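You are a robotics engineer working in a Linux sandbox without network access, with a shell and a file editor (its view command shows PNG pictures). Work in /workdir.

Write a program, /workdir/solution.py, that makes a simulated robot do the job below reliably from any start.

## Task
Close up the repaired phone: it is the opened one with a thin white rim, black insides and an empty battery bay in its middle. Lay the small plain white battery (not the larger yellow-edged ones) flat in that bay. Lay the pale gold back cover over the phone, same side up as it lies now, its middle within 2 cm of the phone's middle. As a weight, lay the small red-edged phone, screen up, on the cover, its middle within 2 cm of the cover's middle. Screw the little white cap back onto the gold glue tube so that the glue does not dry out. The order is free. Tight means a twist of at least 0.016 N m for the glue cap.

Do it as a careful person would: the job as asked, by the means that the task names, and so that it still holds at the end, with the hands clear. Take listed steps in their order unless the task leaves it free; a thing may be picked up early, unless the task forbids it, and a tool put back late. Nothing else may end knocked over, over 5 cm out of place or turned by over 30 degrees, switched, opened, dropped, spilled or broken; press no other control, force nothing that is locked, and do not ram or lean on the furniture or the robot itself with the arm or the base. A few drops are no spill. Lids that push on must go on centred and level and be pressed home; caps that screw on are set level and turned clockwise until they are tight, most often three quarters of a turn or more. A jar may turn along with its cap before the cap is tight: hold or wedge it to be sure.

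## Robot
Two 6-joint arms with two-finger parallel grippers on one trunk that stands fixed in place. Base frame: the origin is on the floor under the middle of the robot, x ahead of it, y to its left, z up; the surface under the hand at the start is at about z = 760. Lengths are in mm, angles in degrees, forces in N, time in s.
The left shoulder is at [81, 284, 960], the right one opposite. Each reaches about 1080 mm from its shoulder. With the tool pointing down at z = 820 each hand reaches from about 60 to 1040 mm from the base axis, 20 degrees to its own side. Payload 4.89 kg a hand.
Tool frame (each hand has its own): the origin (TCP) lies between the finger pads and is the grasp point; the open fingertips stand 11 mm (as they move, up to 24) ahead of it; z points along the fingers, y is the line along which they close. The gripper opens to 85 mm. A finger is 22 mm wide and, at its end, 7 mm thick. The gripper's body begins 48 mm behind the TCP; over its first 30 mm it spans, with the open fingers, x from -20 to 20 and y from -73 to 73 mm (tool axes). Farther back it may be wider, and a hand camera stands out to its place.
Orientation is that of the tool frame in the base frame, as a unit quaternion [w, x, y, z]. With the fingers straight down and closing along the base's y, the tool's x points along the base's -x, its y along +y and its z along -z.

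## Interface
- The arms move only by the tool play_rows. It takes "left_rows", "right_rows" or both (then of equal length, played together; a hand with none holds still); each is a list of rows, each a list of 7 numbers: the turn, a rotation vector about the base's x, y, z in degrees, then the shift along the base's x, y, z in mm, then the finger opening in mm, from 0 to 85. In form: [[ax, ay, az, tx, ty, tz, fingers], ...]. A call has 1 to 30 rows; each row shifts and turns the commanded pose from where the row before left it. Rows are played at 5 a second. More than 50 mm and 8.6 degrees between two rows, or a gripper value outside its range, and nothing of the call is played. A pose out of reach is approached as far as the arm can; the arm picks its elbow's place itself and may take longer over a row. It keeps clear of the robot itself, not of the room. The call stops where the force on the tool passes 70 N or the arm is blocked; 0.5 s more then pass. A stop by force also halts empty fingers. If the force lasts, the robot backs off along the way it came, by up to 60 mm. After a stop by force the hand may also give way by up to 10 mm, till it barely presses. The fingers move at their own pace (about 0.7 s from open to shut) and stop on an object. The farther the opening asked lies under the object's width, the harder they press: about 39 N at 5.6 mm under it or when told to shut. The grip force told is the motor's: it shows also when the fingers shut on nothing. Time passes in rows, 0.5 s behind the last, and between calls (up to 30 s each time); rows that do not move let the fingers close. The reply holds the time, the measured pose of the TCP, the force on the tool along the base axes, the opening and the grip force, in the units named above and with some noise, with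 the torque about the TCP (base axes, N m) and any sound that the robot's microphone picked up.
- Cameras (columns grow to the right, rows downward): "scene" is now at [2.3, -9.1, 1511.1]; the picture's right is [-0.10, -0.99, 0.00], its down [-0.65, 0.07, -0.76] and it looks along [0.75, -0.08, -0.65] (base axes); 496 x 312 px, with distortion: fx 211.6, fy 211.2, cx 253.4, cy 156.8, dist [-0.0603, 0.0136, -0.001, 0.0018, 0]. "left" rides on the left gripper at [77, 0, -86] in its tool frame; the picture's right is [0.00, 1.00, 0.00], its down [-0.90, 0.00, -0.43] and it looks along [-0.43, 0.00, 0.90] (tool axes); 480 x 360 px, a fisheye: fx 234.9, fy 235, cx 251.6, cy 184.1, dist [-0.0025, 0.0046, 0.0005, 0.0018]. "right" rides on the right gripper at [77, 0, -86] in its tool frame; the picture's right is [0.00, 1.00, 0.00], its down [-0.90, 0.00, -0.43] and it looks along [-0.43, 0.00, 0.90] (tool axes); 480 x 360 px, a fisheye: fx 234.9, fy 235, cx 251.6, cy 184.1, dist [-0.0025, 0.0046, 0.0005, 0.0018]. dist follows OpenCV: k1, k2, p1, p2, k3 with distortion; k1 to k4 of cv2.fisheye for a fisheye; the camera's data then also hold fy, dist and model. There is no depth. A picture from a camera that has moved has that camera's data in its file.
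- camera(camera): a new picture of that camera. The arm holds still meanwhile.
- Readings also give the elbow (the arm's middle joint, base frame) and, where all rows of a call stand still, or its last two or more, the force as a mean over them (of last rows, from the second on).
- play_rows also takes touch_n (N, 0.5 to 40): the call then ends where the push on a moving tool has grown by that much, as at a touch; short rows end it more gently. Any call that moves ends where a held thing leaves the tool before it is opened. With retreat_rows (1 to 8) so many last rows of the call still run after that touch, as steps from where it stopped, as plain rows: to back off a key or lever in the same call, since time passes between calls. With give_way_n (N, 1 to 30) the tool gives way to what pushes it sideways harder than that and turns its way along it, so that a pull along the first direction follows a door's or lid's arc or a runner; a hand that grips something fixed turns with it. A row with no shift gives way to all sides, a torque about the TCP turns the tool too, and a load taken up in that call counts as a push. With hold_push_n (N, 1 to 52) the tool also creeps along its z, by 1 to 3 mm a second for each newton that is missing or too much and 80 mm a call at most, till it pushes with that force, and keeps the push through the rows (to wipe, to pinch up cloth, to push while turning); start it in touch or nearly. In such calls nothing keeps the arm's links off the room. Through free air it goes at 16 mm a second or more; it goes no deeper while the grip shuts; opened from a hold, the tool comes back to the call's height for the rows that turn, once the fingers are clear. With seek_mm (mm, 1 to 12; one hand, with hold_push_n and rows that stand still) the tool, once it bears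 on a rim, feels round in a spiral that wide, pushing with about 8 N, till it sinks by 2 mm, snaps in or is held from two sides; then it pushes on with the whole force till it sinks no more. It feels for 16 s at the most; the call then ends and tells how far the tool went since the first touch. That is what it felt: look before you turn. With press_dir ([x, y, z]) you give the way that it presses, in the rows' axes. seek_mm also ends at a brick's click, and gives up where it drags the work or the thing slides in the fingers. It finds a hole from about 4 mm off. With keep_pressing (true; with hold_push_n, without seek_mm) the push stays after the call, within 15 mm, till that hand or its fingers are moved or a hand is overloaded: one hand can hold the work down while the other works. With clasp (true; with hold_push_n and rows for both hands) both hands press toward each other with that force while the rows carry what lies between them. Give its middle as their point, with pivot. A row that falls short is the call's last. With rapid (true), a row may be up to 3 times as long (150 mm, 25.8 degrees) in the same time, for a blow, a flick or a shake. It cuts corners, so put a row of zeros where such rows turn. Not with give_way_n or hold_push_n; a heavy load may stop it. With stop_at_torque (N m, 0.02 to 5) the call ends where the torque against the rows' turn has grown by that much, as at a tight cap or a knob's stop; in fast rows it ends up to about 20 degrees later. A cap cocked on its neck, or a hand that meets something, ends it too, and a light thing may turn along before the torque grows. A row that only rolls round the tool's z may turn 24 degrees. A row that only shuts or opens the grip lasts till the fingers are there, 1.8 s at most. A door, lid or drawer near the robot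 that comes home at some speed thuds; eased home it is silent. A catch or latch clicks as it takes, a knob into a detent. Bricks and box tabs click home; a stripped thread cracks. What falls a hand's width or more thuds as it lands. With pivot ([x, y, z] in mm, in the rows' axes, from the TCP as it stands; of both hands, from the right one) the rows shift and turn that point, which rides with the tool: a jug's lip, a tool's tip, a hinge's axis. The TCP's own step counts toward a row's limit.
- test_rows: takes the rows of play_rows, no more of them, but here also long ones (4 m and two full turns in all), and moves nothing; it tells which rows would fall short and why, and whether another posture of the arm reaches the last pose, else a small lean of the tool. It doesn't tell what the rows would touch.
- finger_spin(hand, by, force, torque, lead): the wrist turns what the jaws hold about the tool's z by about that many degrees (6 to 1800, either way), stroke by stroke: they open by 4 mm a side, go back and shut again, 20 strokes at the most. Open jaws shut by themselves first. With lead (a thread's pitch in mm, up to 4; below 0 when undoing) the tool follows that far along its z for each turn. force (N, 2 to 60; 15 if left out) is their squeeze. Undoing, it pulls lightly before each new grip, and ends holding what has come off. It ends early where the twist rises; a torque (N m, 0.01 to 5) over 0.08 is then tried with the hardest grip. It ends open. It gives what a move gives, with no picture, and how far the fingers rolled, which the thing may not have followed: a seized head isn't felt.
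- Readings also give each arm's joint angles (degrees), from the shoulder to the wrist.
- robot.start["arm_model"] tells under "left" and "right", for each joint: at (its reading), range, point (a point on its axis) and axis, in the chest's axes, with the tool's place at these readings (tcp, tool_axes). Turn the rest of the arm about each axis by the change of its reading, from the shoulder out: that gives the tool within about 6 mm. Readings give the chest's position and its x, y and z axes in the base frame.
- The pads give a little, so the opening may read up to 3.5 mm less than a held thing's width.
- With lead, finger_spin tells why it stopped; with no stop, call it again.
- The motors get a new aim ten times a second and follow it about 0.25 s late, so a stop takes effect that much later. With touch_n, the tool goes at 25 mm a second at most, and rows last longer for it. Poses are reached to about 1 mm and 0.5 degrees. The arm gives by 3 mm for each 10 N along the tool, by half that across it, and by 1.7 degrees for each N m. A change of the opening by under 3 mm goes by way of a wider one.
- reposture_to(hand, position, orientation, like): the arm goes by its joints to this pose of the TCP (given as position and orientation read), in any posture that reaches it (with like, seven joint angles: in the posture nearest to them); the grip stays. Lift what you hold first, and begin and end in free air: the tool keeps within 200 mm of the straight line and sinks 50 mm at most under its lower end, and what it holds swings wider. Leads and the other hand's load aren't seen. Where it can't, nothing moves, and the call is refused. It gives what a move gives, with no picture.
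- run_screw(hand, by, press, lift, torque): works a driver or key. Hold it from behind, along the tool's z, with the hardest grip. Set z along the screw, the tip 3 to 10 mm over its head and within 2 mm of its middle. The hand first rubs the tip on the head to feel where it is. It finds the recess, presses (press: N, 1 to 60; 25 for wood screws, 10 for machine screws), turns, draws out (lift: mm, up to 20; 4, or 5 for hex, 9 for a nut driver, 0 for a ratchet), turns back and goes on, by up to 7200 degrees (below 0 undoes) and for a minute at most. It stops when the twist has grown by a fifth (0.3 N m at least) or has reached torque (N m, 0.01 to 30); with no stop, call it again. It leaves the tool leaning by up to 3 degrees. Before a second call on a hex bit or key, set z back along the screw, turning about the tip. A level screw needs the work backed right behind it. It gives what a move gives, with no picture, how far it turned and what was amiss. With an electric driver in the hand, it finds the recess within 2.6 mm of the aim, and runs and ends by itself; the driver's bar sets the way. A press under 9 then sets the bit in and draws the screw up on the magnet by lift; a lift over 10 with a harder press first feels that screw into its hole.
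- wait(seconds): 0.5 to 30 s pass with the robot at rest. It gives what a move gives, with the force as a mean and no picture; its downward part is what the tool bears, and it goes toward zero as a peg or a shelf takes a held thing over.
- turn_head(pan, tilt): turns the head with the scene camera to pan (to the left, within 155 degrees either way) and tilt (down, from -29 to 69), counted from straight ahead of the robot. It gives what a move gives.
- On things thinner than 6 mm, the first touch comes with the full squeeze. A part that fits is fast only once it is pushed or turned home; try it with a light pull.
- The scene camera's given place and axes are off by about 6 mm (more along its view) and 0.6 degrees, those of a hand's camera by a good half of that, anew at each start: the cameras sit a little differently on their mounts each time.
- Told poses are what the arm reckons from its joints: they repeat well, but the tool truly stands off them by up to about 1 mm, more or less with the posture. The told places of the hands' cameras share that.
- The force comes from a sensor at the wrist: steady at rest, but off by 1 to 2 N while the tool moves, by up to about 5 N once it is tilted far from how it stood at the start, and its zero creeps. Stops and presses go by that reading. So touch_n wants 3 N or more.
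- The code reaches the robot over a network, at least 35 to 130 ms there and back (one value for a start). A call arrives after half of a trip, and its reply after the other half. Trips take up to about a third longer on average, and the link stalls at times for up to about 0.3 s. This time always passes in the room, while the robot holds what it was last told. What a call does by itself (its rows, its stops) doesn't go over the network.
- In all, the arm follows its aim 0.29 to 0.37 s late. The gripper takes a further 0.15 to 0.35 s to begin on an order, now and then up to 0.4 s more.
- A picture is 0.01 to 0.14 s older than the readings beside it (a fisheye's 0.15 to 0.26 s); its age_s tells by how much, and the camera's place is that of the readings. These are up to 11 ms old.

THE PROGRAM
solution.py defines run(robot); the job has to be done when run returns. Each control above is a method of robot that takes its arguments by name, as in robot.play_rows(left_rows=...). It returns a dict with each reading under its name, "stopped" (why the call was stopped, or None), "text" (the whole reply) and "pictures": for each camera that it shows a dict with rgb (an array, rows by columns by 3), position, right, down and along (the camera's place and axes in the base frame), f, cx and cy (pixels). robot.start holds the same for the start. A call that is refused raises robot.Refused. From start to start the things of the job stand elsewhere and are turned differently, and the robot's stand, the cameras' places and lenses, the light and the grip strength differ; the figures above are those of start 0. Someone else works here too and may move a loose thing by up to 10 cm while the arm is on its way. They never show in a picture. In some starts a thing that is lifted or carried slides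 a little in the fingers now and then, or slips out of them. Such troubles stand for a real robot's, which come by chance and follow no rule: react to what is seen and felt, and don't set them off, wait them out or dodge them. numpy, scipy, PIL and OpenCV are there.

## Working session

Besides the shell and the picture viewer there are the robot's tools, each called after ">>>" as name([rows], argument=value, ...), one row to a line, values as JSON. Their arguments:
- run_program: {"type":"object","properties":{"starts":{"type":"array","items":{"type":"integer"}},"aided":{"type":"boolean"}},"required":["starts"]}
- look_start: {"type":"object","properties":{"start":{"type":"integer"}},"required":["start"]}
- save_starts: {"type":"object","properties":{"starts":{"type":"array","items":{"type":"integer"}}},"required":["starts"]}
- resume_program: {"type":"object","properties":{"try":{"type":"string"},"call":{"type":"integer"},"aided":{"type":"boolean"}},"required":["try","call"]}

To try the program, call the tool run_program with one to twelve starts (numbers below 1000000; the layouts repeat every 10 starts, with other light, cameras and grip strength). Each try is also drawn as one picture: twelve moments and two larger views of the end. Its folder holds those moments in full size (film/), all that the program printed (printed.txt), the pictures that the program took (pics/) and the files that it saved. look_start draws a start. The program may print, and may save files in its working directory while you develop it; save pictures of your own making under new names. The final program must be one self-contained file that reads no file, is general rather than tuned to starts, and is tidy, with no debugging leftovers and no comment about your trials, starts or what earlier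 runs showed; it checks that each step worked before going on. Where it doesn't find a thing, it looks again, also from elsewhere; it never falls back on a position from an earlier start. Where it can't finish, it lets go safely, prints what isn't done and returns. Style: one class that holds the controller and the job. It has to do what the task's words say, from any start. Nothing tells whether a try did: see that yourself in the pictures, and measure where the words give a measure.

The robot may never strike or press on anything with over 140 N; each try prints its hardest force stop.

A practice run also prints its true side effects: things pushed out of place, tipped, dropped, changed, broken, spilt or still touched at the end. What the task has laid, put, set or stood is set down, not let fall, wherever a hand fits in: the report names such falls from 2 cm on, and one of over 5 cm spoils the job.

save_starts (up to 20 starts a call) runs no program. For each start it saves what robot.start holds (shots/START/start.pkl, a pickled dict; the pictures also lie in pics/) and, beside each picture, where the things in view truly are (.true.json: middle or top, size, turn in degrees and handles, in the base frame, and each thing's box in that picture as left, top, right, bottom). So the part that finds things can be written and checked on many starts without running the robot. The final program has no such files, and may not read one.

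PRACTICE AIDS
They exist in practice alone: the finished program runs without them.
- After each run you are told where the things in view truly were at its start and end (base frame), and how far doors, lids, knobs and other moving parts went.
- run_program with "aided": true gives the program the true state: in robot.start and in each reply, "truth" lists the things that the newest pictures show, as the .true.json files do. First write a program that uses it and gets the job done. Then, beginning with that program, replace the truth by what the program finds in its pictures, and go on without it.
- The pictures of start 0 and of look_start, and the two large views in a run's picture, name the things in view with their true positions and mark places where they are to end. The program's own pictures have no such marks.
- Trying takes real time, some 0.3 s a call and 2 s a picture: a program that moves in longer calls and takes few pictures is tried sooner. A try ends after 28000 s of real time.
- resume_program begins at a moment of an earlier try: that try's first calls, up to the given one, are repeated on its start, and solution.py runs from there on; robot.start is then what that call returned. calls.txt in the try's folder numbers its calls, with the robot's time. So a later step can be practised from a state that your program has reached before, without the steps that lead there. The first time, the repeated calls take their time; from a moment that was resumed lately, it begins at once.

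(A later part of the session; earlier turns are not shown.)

View /workdir/dev/v.png

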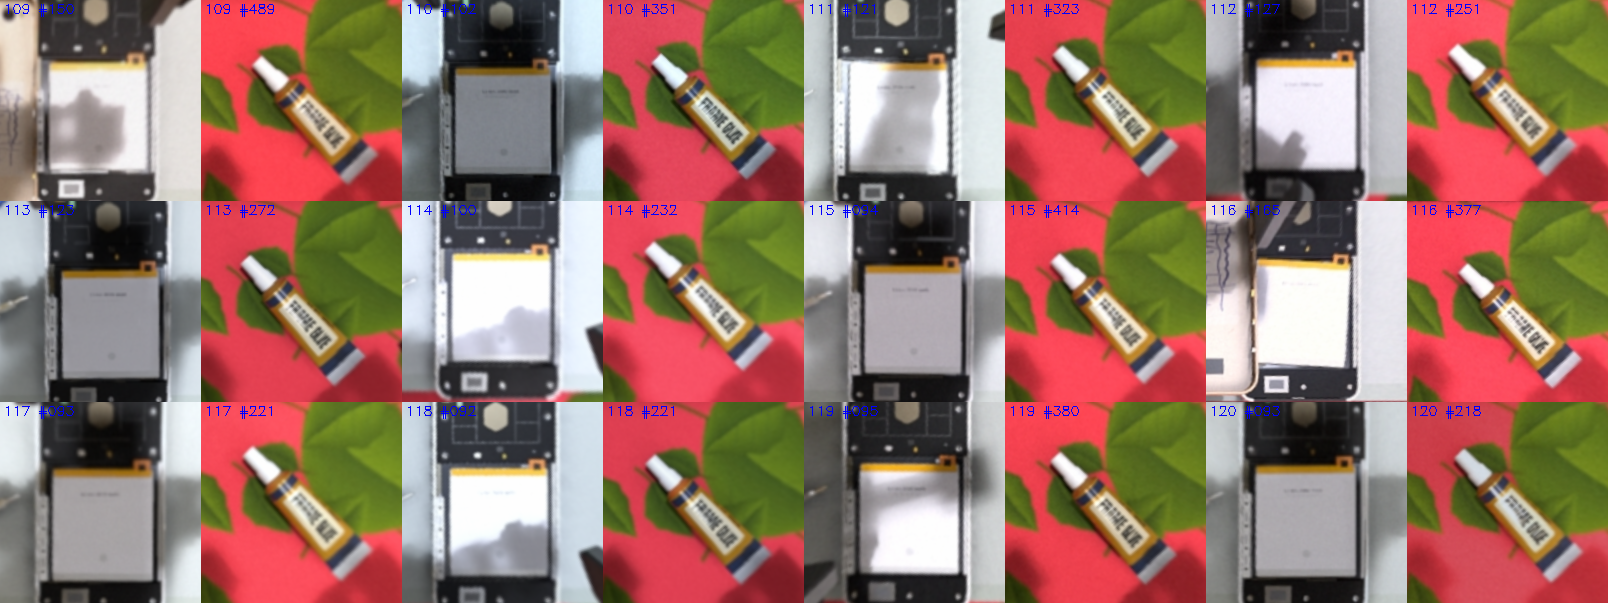

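>>> run_program(starts=[121,122,123,124,125,126,127,128,129,130,131,132])

```text
start 121: the program ran to its end; ended at 462 s after 198 calls; force stops 0; side effects: none; picture: runs/035_start121/film.png
truly, at the start (base frame, mm): spare battery middle [600.0, 332.0, 762.0], turned 108.0 degrees; battery bay top [855.0, 126.0, 776.0], turned -90.0 degrees; back cover middle [493.0, 68.0, 763.0], turned -90.0 degrees; opened phone middle [874.0, 127.0, 776.0], turned -90.0 degrees; phone middle [586.0, -61.0, 765.0], turned -90.0 degrees; glue tube middle [719.0, -103.0, 769.0], turned -45.0 degrees; glue cap middle [720.0, -230.0, 771.0], turned -90.0 degrees; screwdriver middle [849.0, 225.0, 775.0], turned -155.0 degrees; speaker module middle [811.0, 127.0, 778.0], turned -90.0 degrees; wallet flap middle [939.0, -305.0, 773.0], turned to 0.0 degrees (shut 178.0, open 0.0); bit wallet middle [945.0, -202.0, 778.0], turned -93.0 degrees; board cover middle [918.0, 127.0, 778.0], turned -90.0 degrees; opening strip middle [879.0, -31.0, 772.0], turned -85.0 degrees; screw dish middle [715.0, -575.0, 767.0], turned -90.0 degrees; backless phone middle [978.0, 301.0, 783.0], turned -87.0 degrees; long phone frame middle [977.0, 299.0, 775.0], turned -85.0 degrees
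truly, at the end (base frame, mm): battery bay top [855.0, 126.0, 776.0], turned -90.0 degrees; back cover middle [873.0, 126.0, 783.0], turned -90.0 degrees; opened phone middle [874.0, 127.0, 776.0], turned -90.0 degrees; phone middle [873.0, 127.0, 786.0], turned -90.0 degrees; glue tube middle [719.0, -104.0, 769.0], turned -45.0 degrees; screw dish middle [715.0, -575.0, 767.0], turned -90.0 degrees; swivel cap middle [824.0, 279.0, 775.0], turned to 0.0 degrees (shut 0.0, open 360.0); screwdriver middle [849.0, 225.0, 775.0], turned -155.0 degrees
truly, parts that move: wallet flap turns from 178 (shut) to 0 (open) degrees: 0 at the start, 0 to 0 on the way, 0 at the end; tweezer leg turns from 0 (shut) to 3 (open) degrees: -0 at the start, -0 to -0 on the way, -0 at the end; swivel cap turns from 0 (shut) to 360 (open) degrees: 0 at the start, 0 to 0 on the way, 0 at the end; clamp jaw turns from 0 (shut) to 20 (open) degrees: -0.2 at the start, -0.2 to -0.2 on the way, -0.2 at the end; power key slides from 0 (shut) to 1 (open) mm: -0 at the start, -0 to -0 on the way, -0 at the end
All done.

start 122: the program ran to its end; ended at 482 s after 193 calls; force stops 0; side effects: none; picture: runs/035_start122/film.png
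truly, at the start (base frame, mm): spare battery middle [516.0, 179.0, 762.0], turned 9.0 degrees; battery bay top [905.0, 126.0, 776.0], turned -90.0 degrees; back cover middle [654.0, 228.0, 763.0], turned -90.0 degrees; opened phone middle [924.0, 127.0, 776.0], turned -90.0 degrees; phone middle [515.0, -4.0, 765.0], turned -90.0 degrees; glue tube middle [769.0, -103.0, 769.0], turned -45.0 degrees; screwdriver middle [899.0, 225.0, 775.0], turned -155.0 degrees; glue cap middle [770.0, -230.0, 771.0], turned -90.0 degrees; speaker module middle [861.0, 127.0, 778.0], turned -90.0 degrees; backless phone middle [1028.0, 300.0, 783.0], turned -87.0 degrees; long phone frame middle [1027.0, 299.0, 775.0], turned -85.0 degrees
truly, at the end (base frame, mm): battery bay top [905.0, 126.0, 776.0], turned -90.0 degrees; back cover middle [924.0, 126.0, 783.0], turned -90.0 degrees; opened phone middle [924.0, 127.0, 776.0], turned -90.0 degrees; phone middle [924.0, 127.0, 786.0], turned -90.0 degrees; glue tube middle [770.0, -103.0, 769.0], turned -45.0 degrees; screw dish middle [765.0, -575.0, 767.0], turned -90.0 degrees; swivel cap middle [874.0, 279.0, 775.0], turned to 0.0 degrees (shut 0.0, open 360.0)
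truly, parts that move: tweezer leg turns from 0 (shut) to 3 (open) degrees: -0 at the start, -0 to -0 on the way, -0 at the end; swivel cap turns from 0 (shut) to 360 (open) degrees: 0 at the start, 0 to 0 on the way, 0 at the end; wallet flap turns from 178 (shut) to 0 (open) degrees: 0 at the start, 0 to 0 on the way, 0 at the end; power key slides from 0 (shut) to 1 (open) mm: -0 at the start, -0 to -0 on the way, -0 at the end
All done.

start 123: the program ran to its end; ended at 645 s after 299 calls; force stops 0; side effects: none; picture: runs/035_start123/film.png
truly, at the start (base frame, mm): spare battery middle [429.0, 331.0, 762.0], turned -144.0 degrees; battery bay top [805.0, 126.0, 776.0], turned -90.0 degrees; back cover middle [483.0, 57.0, 763.0], turned -90.0 degrees; opened phone middle [824.0, 127.0, 776.0], turned -90.0 degrees; phone middle [553.0, -157.0, 765.0], turned -90.0 degrees; glue tube middle [669.0, -103.0, 769.0], turned -45.0 degrees; glue cap middle [670.0, -230.0, 771.0], turned -90.0 degrees; speaker module middle [761.0, 127.0, 778.0], turned -90.0 degrees; screwdriver middle [799.0, 225.0, 775.0], turned -155.0 degrees; opening strip middle [829.0, -31.0, 772.0], turned -85.0 degrees; bit wallet middle [895.0, -202.0, 778.0], turned -93.0 degrees; wallet flap middle [889.0, -305.0, 773.0], turned to 0.0 degrees (shut 178.0, open 0.0); board cover middle [868.0, 127.0, 778.0], turned -90.0 degrees; tweezer leg middle [839.0, 17.0, 776.0], turned to -0.0 degrees (shut 0.0, open 3.0); pointed spudger middle [880.0, -3.0, 775.0], turned -81.0 degrees; dust brush middle [902.0, -12.0, 775.0], turned -82.0 degrees
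truly, at the end (base frame, mm): battery bay top [805.0, 126.0, 776.0], turned -90.0 degrees; back cover middle [825.0, 126.0, 783.0], turned -90.0 degrees; opened phone middle [824.0, 127.0, 776.0], turned -90.0 degrees; phone middle [824.0, 126.0, 786.0], turned -90.0 degrees; glue tube middle [668.0, -103.0, 769.0], turned -45.0 degrees; screw dish middle [665.0, -575.0, 767.0], turned -90.0 degrees; swivel cap middle [774.0, 279.0, 775.0], turned to 0.0 degrees (shut 0.0, open 360.0); screwdriver middle [799.0, 225.0, 775.0], turned -155.0 degrees; temperature dial middle [763.0, -678.0, 790.0], turned to 0.0 degrees (shut 0.0, open 120.0); speaker module middle [761.0, 127.0, 778.0], turned -90.0 degrees; glue cap middle [697.0, -75.0, 769.0], turned 135.0 degrees
truly, parts that move: wallet flap turns from 178 (shut) to 0 (open) degrees: 0 at the start, 0 to 0 on the way, 0 at the end; tweezer leg turns from 0 (shut) to 3 (open) degrees: -0 at the start, -0 to -0 on the way, -0 at the end; temperature dial turns from 0 (shut) to 120 (open) degrees: 0 at the start, 0 to 0 on the way, 0 at the end; swivel cap turns from 0 (shut) to 360 (open) degrees: 0 at the start, 0 to 0 on the way, 0 at the end; power key slides from 0 (shut) to 1 (open) mm: -0 at the start, -0 to -0 on the way, -0 at the end
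The battery slipped out of the fingers.
The battery slipped out of the fingers.
While letting go, something slid in the fingers.
The battery slipped out of the fingers.
The red phone slipped out of the fingers.
All done.

start 124: the program ran to its end; ended at 480 s after 200 calls; force stops 0; side effects: none; picture: runs/035_start124/film.png
truly, at the start (base frame, mm): spare battery middle [614.0, 154.0, 762.0], turned 70.0 degrees; battery bay top [805.0, 126.0, 776.0], turned -90.0 degrees; back cover middle [427.0, 101.0, 763.0], turned -90.0 degrees; opened phone middle [824.0, 127.0, 776.0], turned -90.0 degrees; phone middle [615.0, 62.0, 765.0], turned -90.0 degrees; glue tube middle [669.0, -103.0, 769.0], turned -45.0 degrees; glue cap middle [670.0, -230.0, 771.0], turned -90.0 degrees; opening strip middle [829.0, -31.0, 772.0], turned -85.0 degrees; bit wallet middle [895.0, -202.0, 778.0], turned -93.0 degrees; wallet flap middle [889.0, -305.0, 773.0], turned to 0.0 degrees (shut 178.0, open 0.0); tweezer leg middle [839.0, 17.0, 776.0], turned to -0.0 degrees (shut 0.0, open 3.0); dust brush middle [902.0, -12.0, 775.0], turned -82.0 degrees; screwdriver middle [799.0, 225.0, 775.0], turned -155.0 degrees; speaker module middle [761.0, 127.0, 778.0], turned -90.0 degrees; board cover middle [868.0, 127.0, 778.0], turned -90.0 degrees; phone middle [1048.0, -283.0, 784.0], turned -92.0 degrees
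truly, at the end (base frame, mm): battery bay top [805.0, 126.0, 776.0], turned -90.0 degrees; back cover middle [824.0, 126.0, 783.0], turned -90.0 degrees; opened phone middle [824.0, 127.0, 776.0], turned -90.0 degrees; phone middle [825.0, 126.0, 786.0], turned -90.0 degrees; glue tube middle [670.0, -103.0, 769.0], turned -44.0 degrees; screw dish middle [665.0, -575.0, 767.0], turned -90.0 degrees; swivel cap middle [774.0, 279.0, 775.0], turned to 0.0 degrees (shut 0.0, open 360.0); screwdriver middle [799.0, 225.0, 775.0], turned -155.0 degrees; temperature dial middle [763.0, -678.0, 790.0], turned to 0.0 degrees (shut 0.0, open 120.0); glue cap middle [698.0, -74.0, 769.0], turned 136.0 degrees
truly, parts that move: wallet flap turns from 178 (shut) to 0 (open) degrees: 0 at the start, 0 to 0 on the way, 0 at the end; tweezer leg turns from 0 (shut) to 3 (open) degrees: -0 at the start, -0 to -0 on the way, -0 at the end; temperature dial turns from 0 (shut) to 120 (open) degrees: 0 at the start, 0 to 0 on the way, 0 at the end; swivel cap turns from 0 (shut) to 360 (open) degrees: 0 at the start, 0 to 0 on the way, 0 at the end; clamp jaw turns from 0 (shut) to 20 (open) degrees: -0.2 at the start, -0.2 to -0.2 on the way, -0.2 at the end; power key slides from 0 (shut) to 1 (open) mm: -0 at the start, -0 to -0 on the way, -0 at the end
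All done.

start 125: the program ran to its end; ended at 466 s after 196 calls; force stops 0; side effects: none; picture: runs/035_start125/film.png
truly, at the start (base frame, mm): spare battery middle [469.0, 317.0, 762.0], turned -44.0 degrees; battery bay top [855.0, 226.0, 776.0], turned -90.0 degrees; back cover middle [639.0, 106.0, 763.0], turned -90.0 degrees; opened phone middle [874.0, 227.0, 776.0], turned -90.0 degrees; phone middle [512.0, -36.0, 765.0], turned -90.0 degrees; glue tube middle [719.0, -3.0, 769.0], turned -45.0 degrees; glue cap middle [720.0, -130.0, 771.0], turned -90.0 degrees; screwdriver middle [849.0, 325.0, 775.0], turned -155.0 degrees; speaker module middle [811.0, 227.0, 778.0], turned -90.0 degrees; wallet flap middle [939.0, -205.0, 773.0], turned to 0.0 degrees (shut 178.0, open 0.0); backless phone middle [978.0, 401.0, 783.0], turned -87.0 degrees; screw dish middle [715.0, -475.0, 767.0], turned -90.0 degrees; long phone frame middle [977.0, 399.0, 775.0], turned -85.0 degrees; board cover middle [918.0, 227.0, 778.0], turned -90.0 degrees; bit wallet middle [945.0, -102.0, 778.0], turned -93.0 degrees; nylon spudger middle [979.0, 356.0, 774.0], turned -87.0 degrees
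truly, at the end (base frame, mm): battery bay top [855.0, 226.0, 776.0], turned -90.0 degrees; back cover middle [874.0, 226.0, 783.0], turned -90.0 degrees; opened phone middle [874.0, 227.0, 776.0], turned -90.0 degrees; phone middle [873.0, 227.0, 786.0], turned -90.0 degrees; glue tube middle [719.0, -3.0, 769.0], turned -45.0 degrees; screw dish middle [715.0, -475.0, 767.0], turned -90.0 degrees; swivel cap middle [824.0, 379.0, 775.0], turned to 0.0 degrees (shut 0.0, open 360.0); screwdriver middle [849.0, 325.0, 775.0], turned -155.0 degrees; temperature dial middle [813.0, -578.0, 790.0], turned to 0.0 degrees (shut 0.0, open 120.0); warming plate switch middle [822.0, -615.0, 791.0], turned to -12.0 degrees (shut -12.0, open 12.0)
truly, parts that move: wallet flap turns from 178 (shut) to 0 (open) degrees: 0 at the start, 0 to 0 on the way, 0 at the end; temperature dial turns from 0 (shut) to 120 (open) degrees: 0 at the start, 0 to 0 on the way, 0 at the end; tweezer leg turns from 0 (shut) to 3 (open) degrees: -0 at the start, -0 to -0 on the way, -0 at the end; swivel cap turns from 0 (shut) to 360 (open) degrees: 0 at the start, 0 to 0 on the way, 0 at the end; warming plate switch turns from -12 (shut) to 12 (open) degrees: -12 at the start, -12 to -12 on the way, -12 at the end; power key slides from 0 (shut) to 1 (open) mm: -0 at the start, -0 to -0 on the way, -0 at the end
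All done.

start 126: the program ran to its end; ended at 453 s after 196 calls; force stops 0; side effects: none; picture: runs/035_start126/film.png
truly, at the start (base frame, mm): spare battery middle [516.0, 356.0, 762.0], turned 9.0 degrees; battery bay top [855.0, 126.0, 776.0], turned -90.0 degrees; back cover middle [657.0, -4.0, 763.0], turned -90.0 degrees; opened phone middle [874.0, 127.0, 776.0], turned -90.0 degrees; phone middle [558.0, 75.0, 765.0], turned -90.0 degrees; glue tube middle [719.0, -103.0, 769.0], turned -45.0 degrees; glue cap middle [720.0, -230.0, 771.0], turned -90.0 degrees; screwdriver middle [849.0, 225.0, 775.0], turned -155.0 degrees; wallet flap middle [939.0, -305.0, 773.0], turned to 0.0 degrees (shut 178.0, open 0.0); bit wallet middle [945.0, -202.0, 778.0], turned -93.0 degrees; speaker module middle [811.0, 127.0, 778.0], turned -90.0 degrees; opening strip middle [879.0, -31.0, 772.0], turned -85.0 degrees; screw dish middle [715.0, -575.0, 767.0], turned -90.0 degrees; tweezer leg middle [889.0, 17.0, 776.0], turned to -0.0 degrees (shut 0.0, open 3.0); tweezers middle [898.0, 18.0, 772.0], turned -106.0 degrees; pointed spudger middle [930.0, -3.0, 775.0], turned -81.0 degrees
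truly, at the end (base frame, mm): battery bay top [855.0, 126.0, 776.0], turned -90.0 degrees; back cover middle [874.0, 126.0, 783.0], turned -90.0 degrees; opened phone middle [874.0, 127.0, 776.0], turned -90.0 degrees; phone middle [874.0, 126.0, 786.0], turned -89.0 degrees; glue tube middle [719.0, -103.0, 769.0], turned -43.0 degrees; screw dish middle [715.0, -575.0, 767.0], turned -90.0 degrees; swivel cap middle [824.0, 279.0, 775.0], turned to 0.0 degrees (shut 0.0, open 360.0); screwdriver middle [849.0, 225.0, 775.0], turned -155.0 degrees
truly, parts that move: wallet flap turns from 178 (shut) to 0 (open) degrees: 0 at the start, 0 to 0 on the way, 0 at the end; tweezer leg turns from 0 (shut) to 3 (open) degrees: -0 at the start, -0 to -0 on the way, -0 at the end; swivel cap turns from 0 (shut) to 360 (open) degrees: 0 at the start, 0 to 0 on the way, 0 at the end; power key slides from 0 (shut) to 1 (open) mm: -0 at the start, -0 to -0 on the way, -0 at the end
All done.

start 127: the program ran to its end; ended at 472 s after 203 calls; force stops 0; side effects: none; picture: runs/035_start127/film.png
truly, at the start (base frame, mm): spare battery middle [589.0, 187.0, 762.0], turned -32.0 degrees; battery bay top [855.0, 176.0, 776.0], turned -90.0 degrees; back cover middle [563.0, 45.0, 763.0], turned -90.0 degrees; opened phone middle [874.0, 177.0, 776.0], turned -90.0 degrees; phone middle [602.0, -47.0, 765.0], turned -90.0 degrees; glue tube middle [719.0, -53.0, 769.0], turned -45.0 degrees; glue cap middle [720.0, -180.0, 771.0], turned -90.0 degrees; speaker module middle [811.0, 177.0, 778.0], turned -90.0 degrees; screwdriver middle [849.0, 275.0, 775.0], turned -155.0 degrees
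truly, at the end (base frame, mm): battery bay top [855.0, 176.0, 776.0], turned -90.0 degrees; back cover middle [875.0, 175.0, 783.0], turned -89.0 degrees; opened phone middle [874.0, 177.0, 776.0], turned -90.0 degrees; phone middle [874.0, 176.0, 786.0], turned -89.0 degrees; glue tube middle [720.0, -54.0, 769.0], turned -45.0 degrees; screw dish middle [715.0, -525.0, 767.0], turned -90.0 degrees; swivel cap middle [824.0, 329.0, 775.0], turned to 0.0 degrees (shut 0.0, open 360.0); screwdriver middle [849.0, 275.0, 775.0], turned -155.0 degrees; temperature dial middle [813.0, -628.0, 790.0], turned to 0.0 degrees (shut 0.0, open 120.0)
truly, parts that move: temperature dial turns from 0 (shut) to 120 (open) degrees: 0 at the start, 0 to 0 on the way, 0 at the end; tweezer leg turns from 0 (shut) to 3 (open) degrees: -0 at the start, -0 to -0 on the way, -0 at the end; swivel cap turns from 0 (shut) to 360 (open) degrees: 0 at the start, 0 to 0 on the way, 0 at the end; wallet flap turns from 178 (shut) to 0 (open) degrees: 0 at the start, 0 to 0 on the way, 0 at the end; clamp jaw turns from 0 (shut) to 20 (open) degrees: -0.2 at the start, -0.2 to -0.2 on the way, -0.2 at the end; power key slides from 0 (shut) to 1 (open) mm: -0 at the start, -0 to -0 on the way, -0 at the end
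The battery slipped out of the fingers.
All done.

start 128: the program ran to its end; ended at 467 s after 196 calls; force stops 0; side effects: none; picture: runs/035_start128/film.png
truly, at the start (base frame, mm): spare battery middle [514.0, 352.0, 762.0], turned 34.0 degrees; battery bay top [805.0, 126.0, 776.0], turned -90.0 degrees; back cover middle [529.0, -122.0, 763.0], turned -90.0 degrees; opened phone middle [824.0, 127.0, 776.0], turned -90.0 degrees; phone middle [424.0, 80.0, 765.0], turned -90.0 degrees; glue tube middle [669.0, -103.0, 769.0], turned -45.0 degrees; screwdriver middle [799.0, 225.0, 775.0], turned -155.0 degrees; glue cap middle [670.0, -230.0, 771.0], turned -90.0 degrees; speaker module middle [761.0, 127.0, 778.0], turned -90.0 degrees; backless phone middle [928.0, 301.0, 783.0], turned -87.0 degrees; long phone frame middle [927.0, 299.0, 775.0], turned -85.0 degrees; nylon spudger middle [929.0, 256.0, 774.0], turned -87.0 degrees; board cover middle [868.0, 127.0, 778.0], turned -90.0 degrees; pry stick middle [939.0, 232.0, 773.0], turned -94.0 degrees; steel spudger middle [943.0, 245.0, 773.0], turned -90.0 degrees; pry lever middle [943.0, 218.0, 774.0], turned -97.0 degrees
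truly, at the end (base frame, mm): battery bay top [805.0, 126.0, 776.0], turned -90.0 degrees; back cover middle [824.0, 125.0, 783.0], turned -90.0 degrees; opened phone middle [824.0, 127.0, 776.0], turned -90.0 degrees; phone middle [824.0, 127.0, 786.0], turned -90.0 degrees; glue tube middle [669.0, -102.0, 769.0], turned -45.0 degrees; screw dish middle [665.0, -575.0, 767.0], turned -90.0 degrees; swivel cap middle [774.0, 279.0, 775.0], turned to 0.0 degrees (shut 0.0, open 360.0); screwdriver middle [799.0, 225.0, 775.0], turned -155.0 degrees; temperature dial middle [763.0, -678.0, 790.0], turned to 0.0 degrees (shut 0.0, open 120.0); glue cap middle [699.0, -73.0, 769.0], turned 135.0 degrees
truly, parts that move: tweezer leg turns from 0 (shut) to 3 (open) degrees: -0 at the start, -0 to -0 on the way, -0 at the end; swivel cap turns from 0 (shut) to 360 (open) degrees: 0 at the start, 0 to 0 on the way, 0 at the end; temperature dial turns from 0 (shut) to 120 (open) degrees: 0 at the start, 0 to 0 on the way, 0 at the end; wallet flap turns from 178 (shut) to 0 (open) degrees: 0 at the start, 0 to 0 on the way, 0 at the end; power key slides from 0 (shut) to 1 (open) mm: -0 at the start, -0 to -0 on the way, -0 at the end
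All done.

start 129: the program ran to its end; ended at 571 s after 257 calls; force stops 0; side effects: none; picture: runs/035_start129/film.png
truly, at the start (base frame, mm): spare battery middle [776.0, 436.0, 762.0], turned -22.0 degrees; battery bay top [905.0, 226.0, 776.0], turned -90.0 degrees; back cover middle [538.0, 233.0, 763.0], turned -90.0 degrees; opened phone middle [924.0, 227.0, 776.0], turned -90.0 degrees; phone middle [635.0, -39.0, 765.0], turned -90.0 degrees; glue tube middle [769.0, -3.0, 769.0], turned -45.0 degrees; glue cap middle [770.0, -130.0, 771.0], turned -90.0 degrees
truly, at the end (base frame, mm): battery bay top [905.0, 225.0, 776.0], turned -90.0 degrees; back cover middle [924.0, 225.0, 783.0], turned -89.0 degrees; opened phone middle [924.0, 226.0, 776.0], turned -90.0 degrees; phone middle [923.0, 225.0, 786.0], turned -89.0 degrees; glue tube middle [770.0, -3.0, 769.0], turned -45.0 degrees; screw dish middle [765.0, -475.0, 767.0], turned -90.0 degrees; swivel cap middle [874.0, 379.0, 775.0], turned to 0.0 degrees (shut 0.0, open 360.0); temperature dial middle [863.0, -578.0, 790.0], turned to 0.0 degrees (shut 0.0, open 120.0)
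truly, parts that move: tweezer leg turns from 0 (shut) to 3 (open) degrees: -0 at the start, -0 to -0 on the way, -0 at the end; swivel cap turns from 0 (shut) to 360 (open) degrees: 0 at the start, 0 to 0 on the way, 0 at the end; temperature dial turns from 0 (shut) to 120 (open) degrees: 0 at the start, 0 to 0 on the way, 0 at the end; wallet flap turns from 178 (shut) to 0 (open) degrees: 0 at the start, 0 to 0 on the way, 0 at the end
The battery slipped out of the fingers.
The battery slipped out of the fingers.
All done.

start 130: the program ran to its end; ended at 549 s after 240 calls; force stops 0; side effects: none; picture: runs/035_start130/film.png
truly, at the start (base frame, mm): spare battery middle [585.0, 361.0, 762.0], turned 72.0 degrees; battery bay top [855.0, 226.0, 776.0], turned -90.0 degrees; back cover middle [721.0, 244.0, 763.0], turned -90.0 degrees; opened phone middle [874.0, 227.0, 776.0], turned -90.0 degrees; phone middle [545.0, -22.0, 765.0], turned -90.0 degrees; glue tube middle [719.0, -3.0, 769.0], turned -45.0 degrees; glue cap middle [720.0, -130.0, 771.0], turned -90.0 degrees; speaker module middle [811.0, 227.0, 778.0], turned -90.0 degrees; screwdriver middle [849.0, 325.0, 775.0], turned -155.0 degrees; wallet flap middle [939.0, -205.0, 773.0], turned to 0.0 degrees (shut 178.0, open 0.0); bit wallet middle [945.0, -102.0, 778.0], turned -93.0 degrees; opening strip middle [880.0, 69.0, 772.0], turned -85.0 degrees; screw dish middle [715.0, -475.0, 767.0], turned -90.0 degrees; board cover middle [918.0, 227.0, 778.0], turned -90.0 degrees; tweezer leg middle [889.0, 117.0, 776.0], turned to -0.0 degrees (shut 0.0, open 3.0); backless phone middle [978.0, 401.0, 783.0], turned -87.0 degrees
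truly, at the end (base frame, mm): battery bay top [855.0, 226.0, 776.0], turned -90.0 degrees; back cover middle [874.0, 226.0, 783.0], turned -90.0 degrees; opened phone middle [874.0, 227.0, 776.0], turned -90.0 degrees; phone middle [875.0, 227.0, 786.0], turned -90.0 degrees; glue tube middle [719.0, -2.0, 769.0], turned -46.0 degrees; screw dish middle [715.0, -475.0, 767.0], turned -90.0 degrees; swivel cap middle [824.0, 379.0, 775.0], turned to 0.0 degrees (shut 0.0, open 360.0); temperature dial middle [813.0, -578.0, 790.0], turned to 0.0 degrees (shut 0.0, open 120.0); screwdriver middle [849.0, 325.0, 775.0], turned -155.0 degrees; warming plate switch middle [822.0, -615.0, 791.0], turned to -12.0 degrees (shut -12.0, open 12.0)
truly, parts that move: wallet flap turns from 178 (shut) to 0 (open) degrees: 0 at the start, 0 to 0 on the way, 0 at the end; tweezer leg turns from 0 (shut) to 3 (open) degrees: -0 at the start, -0 to -0 on the way, -0 at the end; temperature dial turns from 0 (shut) to 120 (open) degrees: 0 at the start, 0 to 0 on the way, 0 at the end; warming plate switch turns from -12 (shut) to 12 (open) degrees: -12 at the start, -12 to -12 on the way, -12 at the end; swivel cap turns from 0 (shut) to 360 (open) degrees: 0 at the start, 0 to 0 on the way, 0 at the end
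The battery slipped out of the fingers.
The red phone slipped out of the fingers.
While letting go, something slid in the fingers.
All done.

start 131: the program ran to its end; ended at 482 s after 199 calls; force stops 0; side effects: none; picture: runs/035_start131/film.png
truly, at the start (base frame, mm): spare battery middle [600.0, 332.0, 762.0], turned 108.0 degrees; battery bay top [855.0, 126.0, 776.0], turned -90.0 degrees; back cover middle [493.0, 68.0, 763.0], turned -90.0 degrees; opened phone middle [874.0, 127.0, 776.0], turned -90.0 degrees; phone middle [586.0, -61.0, 765.0], turned -90.0 degrees; glue tube middle [719.0, -103.0, 769.0], turned -45.0 degrees; glue cap middle [720.0, -230.0, 771.0], turned -90.0 degrees; opening strip middle [879.0, -31.0, 772.0], turned -85.0 degrees; bit wallet middle [945.0, -202.0, 778.0], turned -93.0 degrees; wallet flap middle [939.0, -305.0, 773.0], turned to 0.0 degrees (shut 178.0, open 0.0); tweezer leg middle [889.0, 17.0, 776.0], turned to -0.0 degrees (shut 0.0, open 3.0); speaker module middle [811.0, 127.0, 778.0], turned -90.0 degrees; pointed spudger middle [930.0, -3.0, 775.0], turned -81.0 degrees; screwdriver middle [849.0, 225.0, 775.0], turned -155.0 degrees; dust brush middle [952.0, -12.0, 775.0], turned -82.0 degrees; screw dish middle [715.0, -575.0, 767.0], turned -90.0 degrees
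truly, at the end (base frame, mm): battery bay top [855.0, 126.0, 776.0], turned -90.0 degrees; back cover middle [874.0, 126.0, 783.0], turned -90.0 degrees; opened phone middle [874.0, 127.0, 776.0], turned -90.0 degrees; phone middle [874.0, 127.0, 786.0], turned -90.0 degrees; glue tube middle [720.0, -102.0, 769.0], turned -44.0 degrees; screw dish middle [715.0, -575.0, 767.0], turned -90.0 degrees; swivel cap middle [824.0, 279.0, 775.0], turned to 0.0 degrees (shut 0.0, open 360.0); screwdriver middle [849.0, 225.0, 775.0], turned -155.0 degrees
truly, parts that move: wallet flap turns from 178 (shut) to 0 (open) degrees: 0 at the start, 0 to 0 on the way, 0 at the end; tweezer leg turns from 0 (shut) to 3 (open) degrees: -0 at the start, -0 to -0 on the way, -0 at the end; swivel cap turns from 0 (shut) to 360 (open) degrees: 0 at the start, 0 to 0 on the way, 0 at the end; clamp jaw turns from 0 (shut) to 20 (open) degrees: -0.2 at the start, -0.2 to -0.2 on the way, -0.2 at the end; power key slides from 0 (shut) to 1 (open) mm: -0 at the start, -0 to -0 on the way, -0 at the end
All done.

start 132: the program ran to its end; ended at 469 s after 185 calls; force stops 0; side effects: none; picture: runs/035_start132/film.png
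truly, at the start (base frame, mm): spare battery middle [516.0, 179.0, 762.0], turned 9.0 degrees; battery bay top [905.0, 126.0, 776.0], turned -90.0 degrees; back cover middle [654.0, 228.0, 763.0], turned -90.0 degrees; opened phone middle [924.0, 127.0, 776.0], turned -90.0 degrees; phone middle [515.0, -4.0, 765.0], turned -90.0 degrees; glue tube middle [769.0, -103.0, 769.0], turned -45.0 degrees; glue cap middle [770.0, -230.0, 771.0], turned -90.0 degrees
truly, at the end (base frame, mm): battery bay top [905.0, 126.0, 776.0], turned -90.0 degrees; back cover middle [923.0, 127.0, 783.0], turned -90.0 degrees; opened phone middle [924.0, 127.0, 776.0], turned -90.0 degrees; phone middle [922.0, 126.0, 786.0], turned -90.0 degrees; glue tube middle [770.0, -103.0, 769.0], turned -45.0 degrees; screw dish middle [765.0, -575.0, 767.0], turned -90.0 degrees; swivel cap middle [874.0, 279.0, 775.0], turned to 0.0 degrees (shut 0.0, open 360.0)
truly, parts that move: tweezer leg turns from 0 (shut) to 3 (open) degrees: -0 at the start, -0 to -0 on the way, -0 at the end; swivel cap turns from 0 (shut) to 360 (open) degrees: 0 at the start, 0 to 0 on the way, 0 at the end; wallet flap turns from 178 (shut) to 0 (open) degrees: 0 at the start, 0 to 0 on the way, 0 at the end; power key slides from 0 (shut) to 1 (open) mm: -0 at the start, -0 to -0 on the way, -0 at the end
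All done.
```

```bash
cd /workdir; python3 dev/check.py 035; md5sum solution.py runs/035_start132/solution.py runs/034_start109/solution.py; echo tries with slips: $(grep -l "slipped out" runs/03[45]_start*/printed.txt | wc -l); cat runs/03[45]_start*/printed.txt | sort | uniq -c; grep -c finger_spin runs/035_start*/calls.txt | cut -d: -f2 | tr '\n' ' '
```

```text
03a129b79af6defb4174b90ba1347a93  solution.py
03a129b79af6defb4174b90ba1347a93  runs/035_start132/solution.py
03a129b79af6defb4174b90ba1347a93  runs/034_start109/solution.py
tries with slips: 12
     24 All done.
      4 The back cover slipped out of the fingers.
     12 The battery slipped out of the fingers.
     14 The glue cap slipped out of the fingers.
      5 The red phone slipped out of the fingers.
      4 While letting go, something slid in the fingers.
3 3 3 3 3 3 3 3 3 3 3 3 
```

View /workdir/dev/v.png

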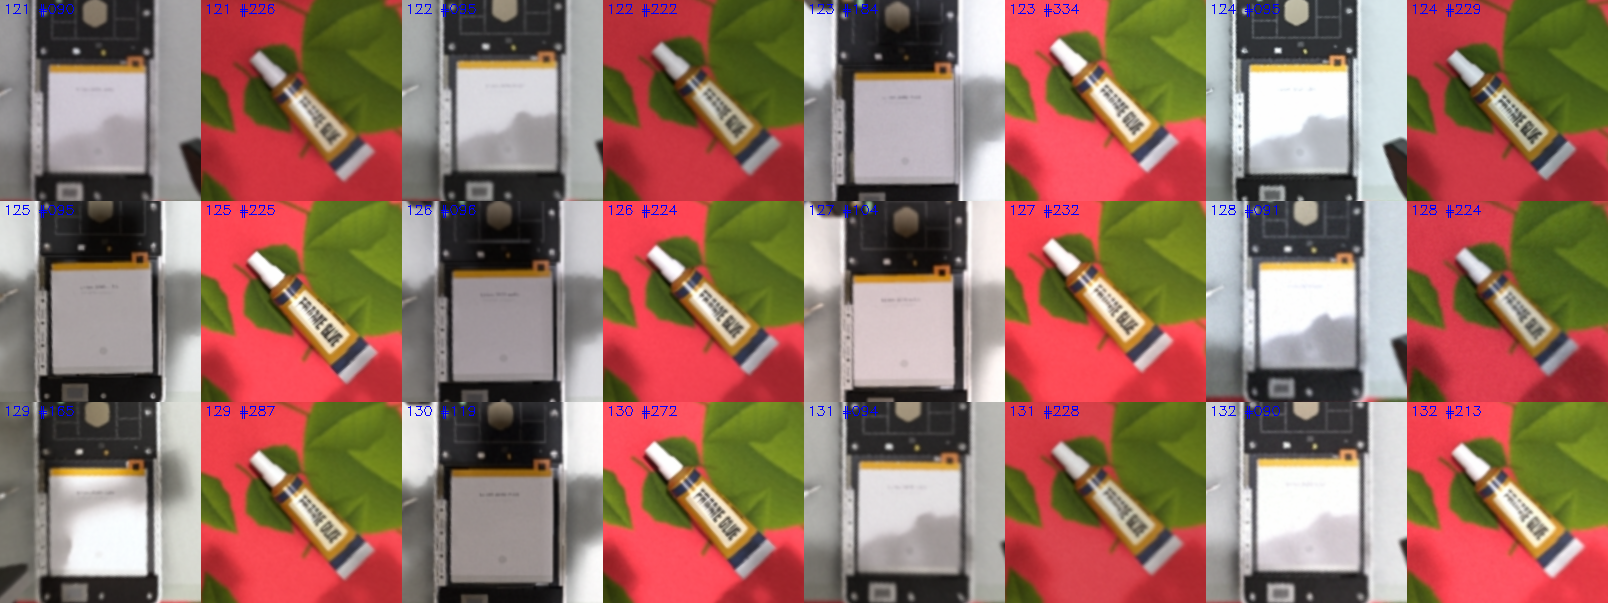

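View /workdir/runs/035_start123/film.png

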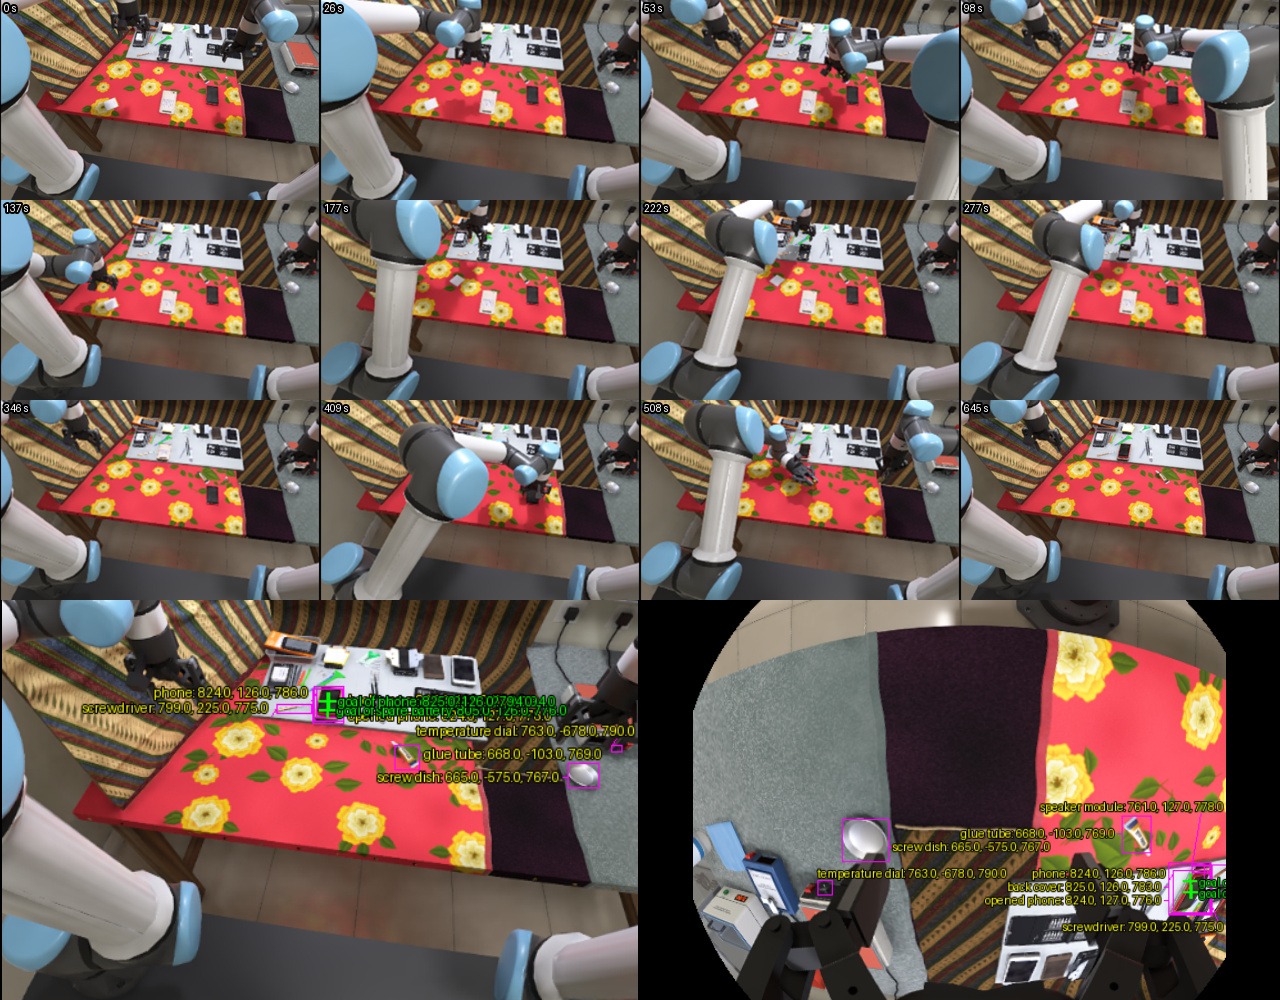

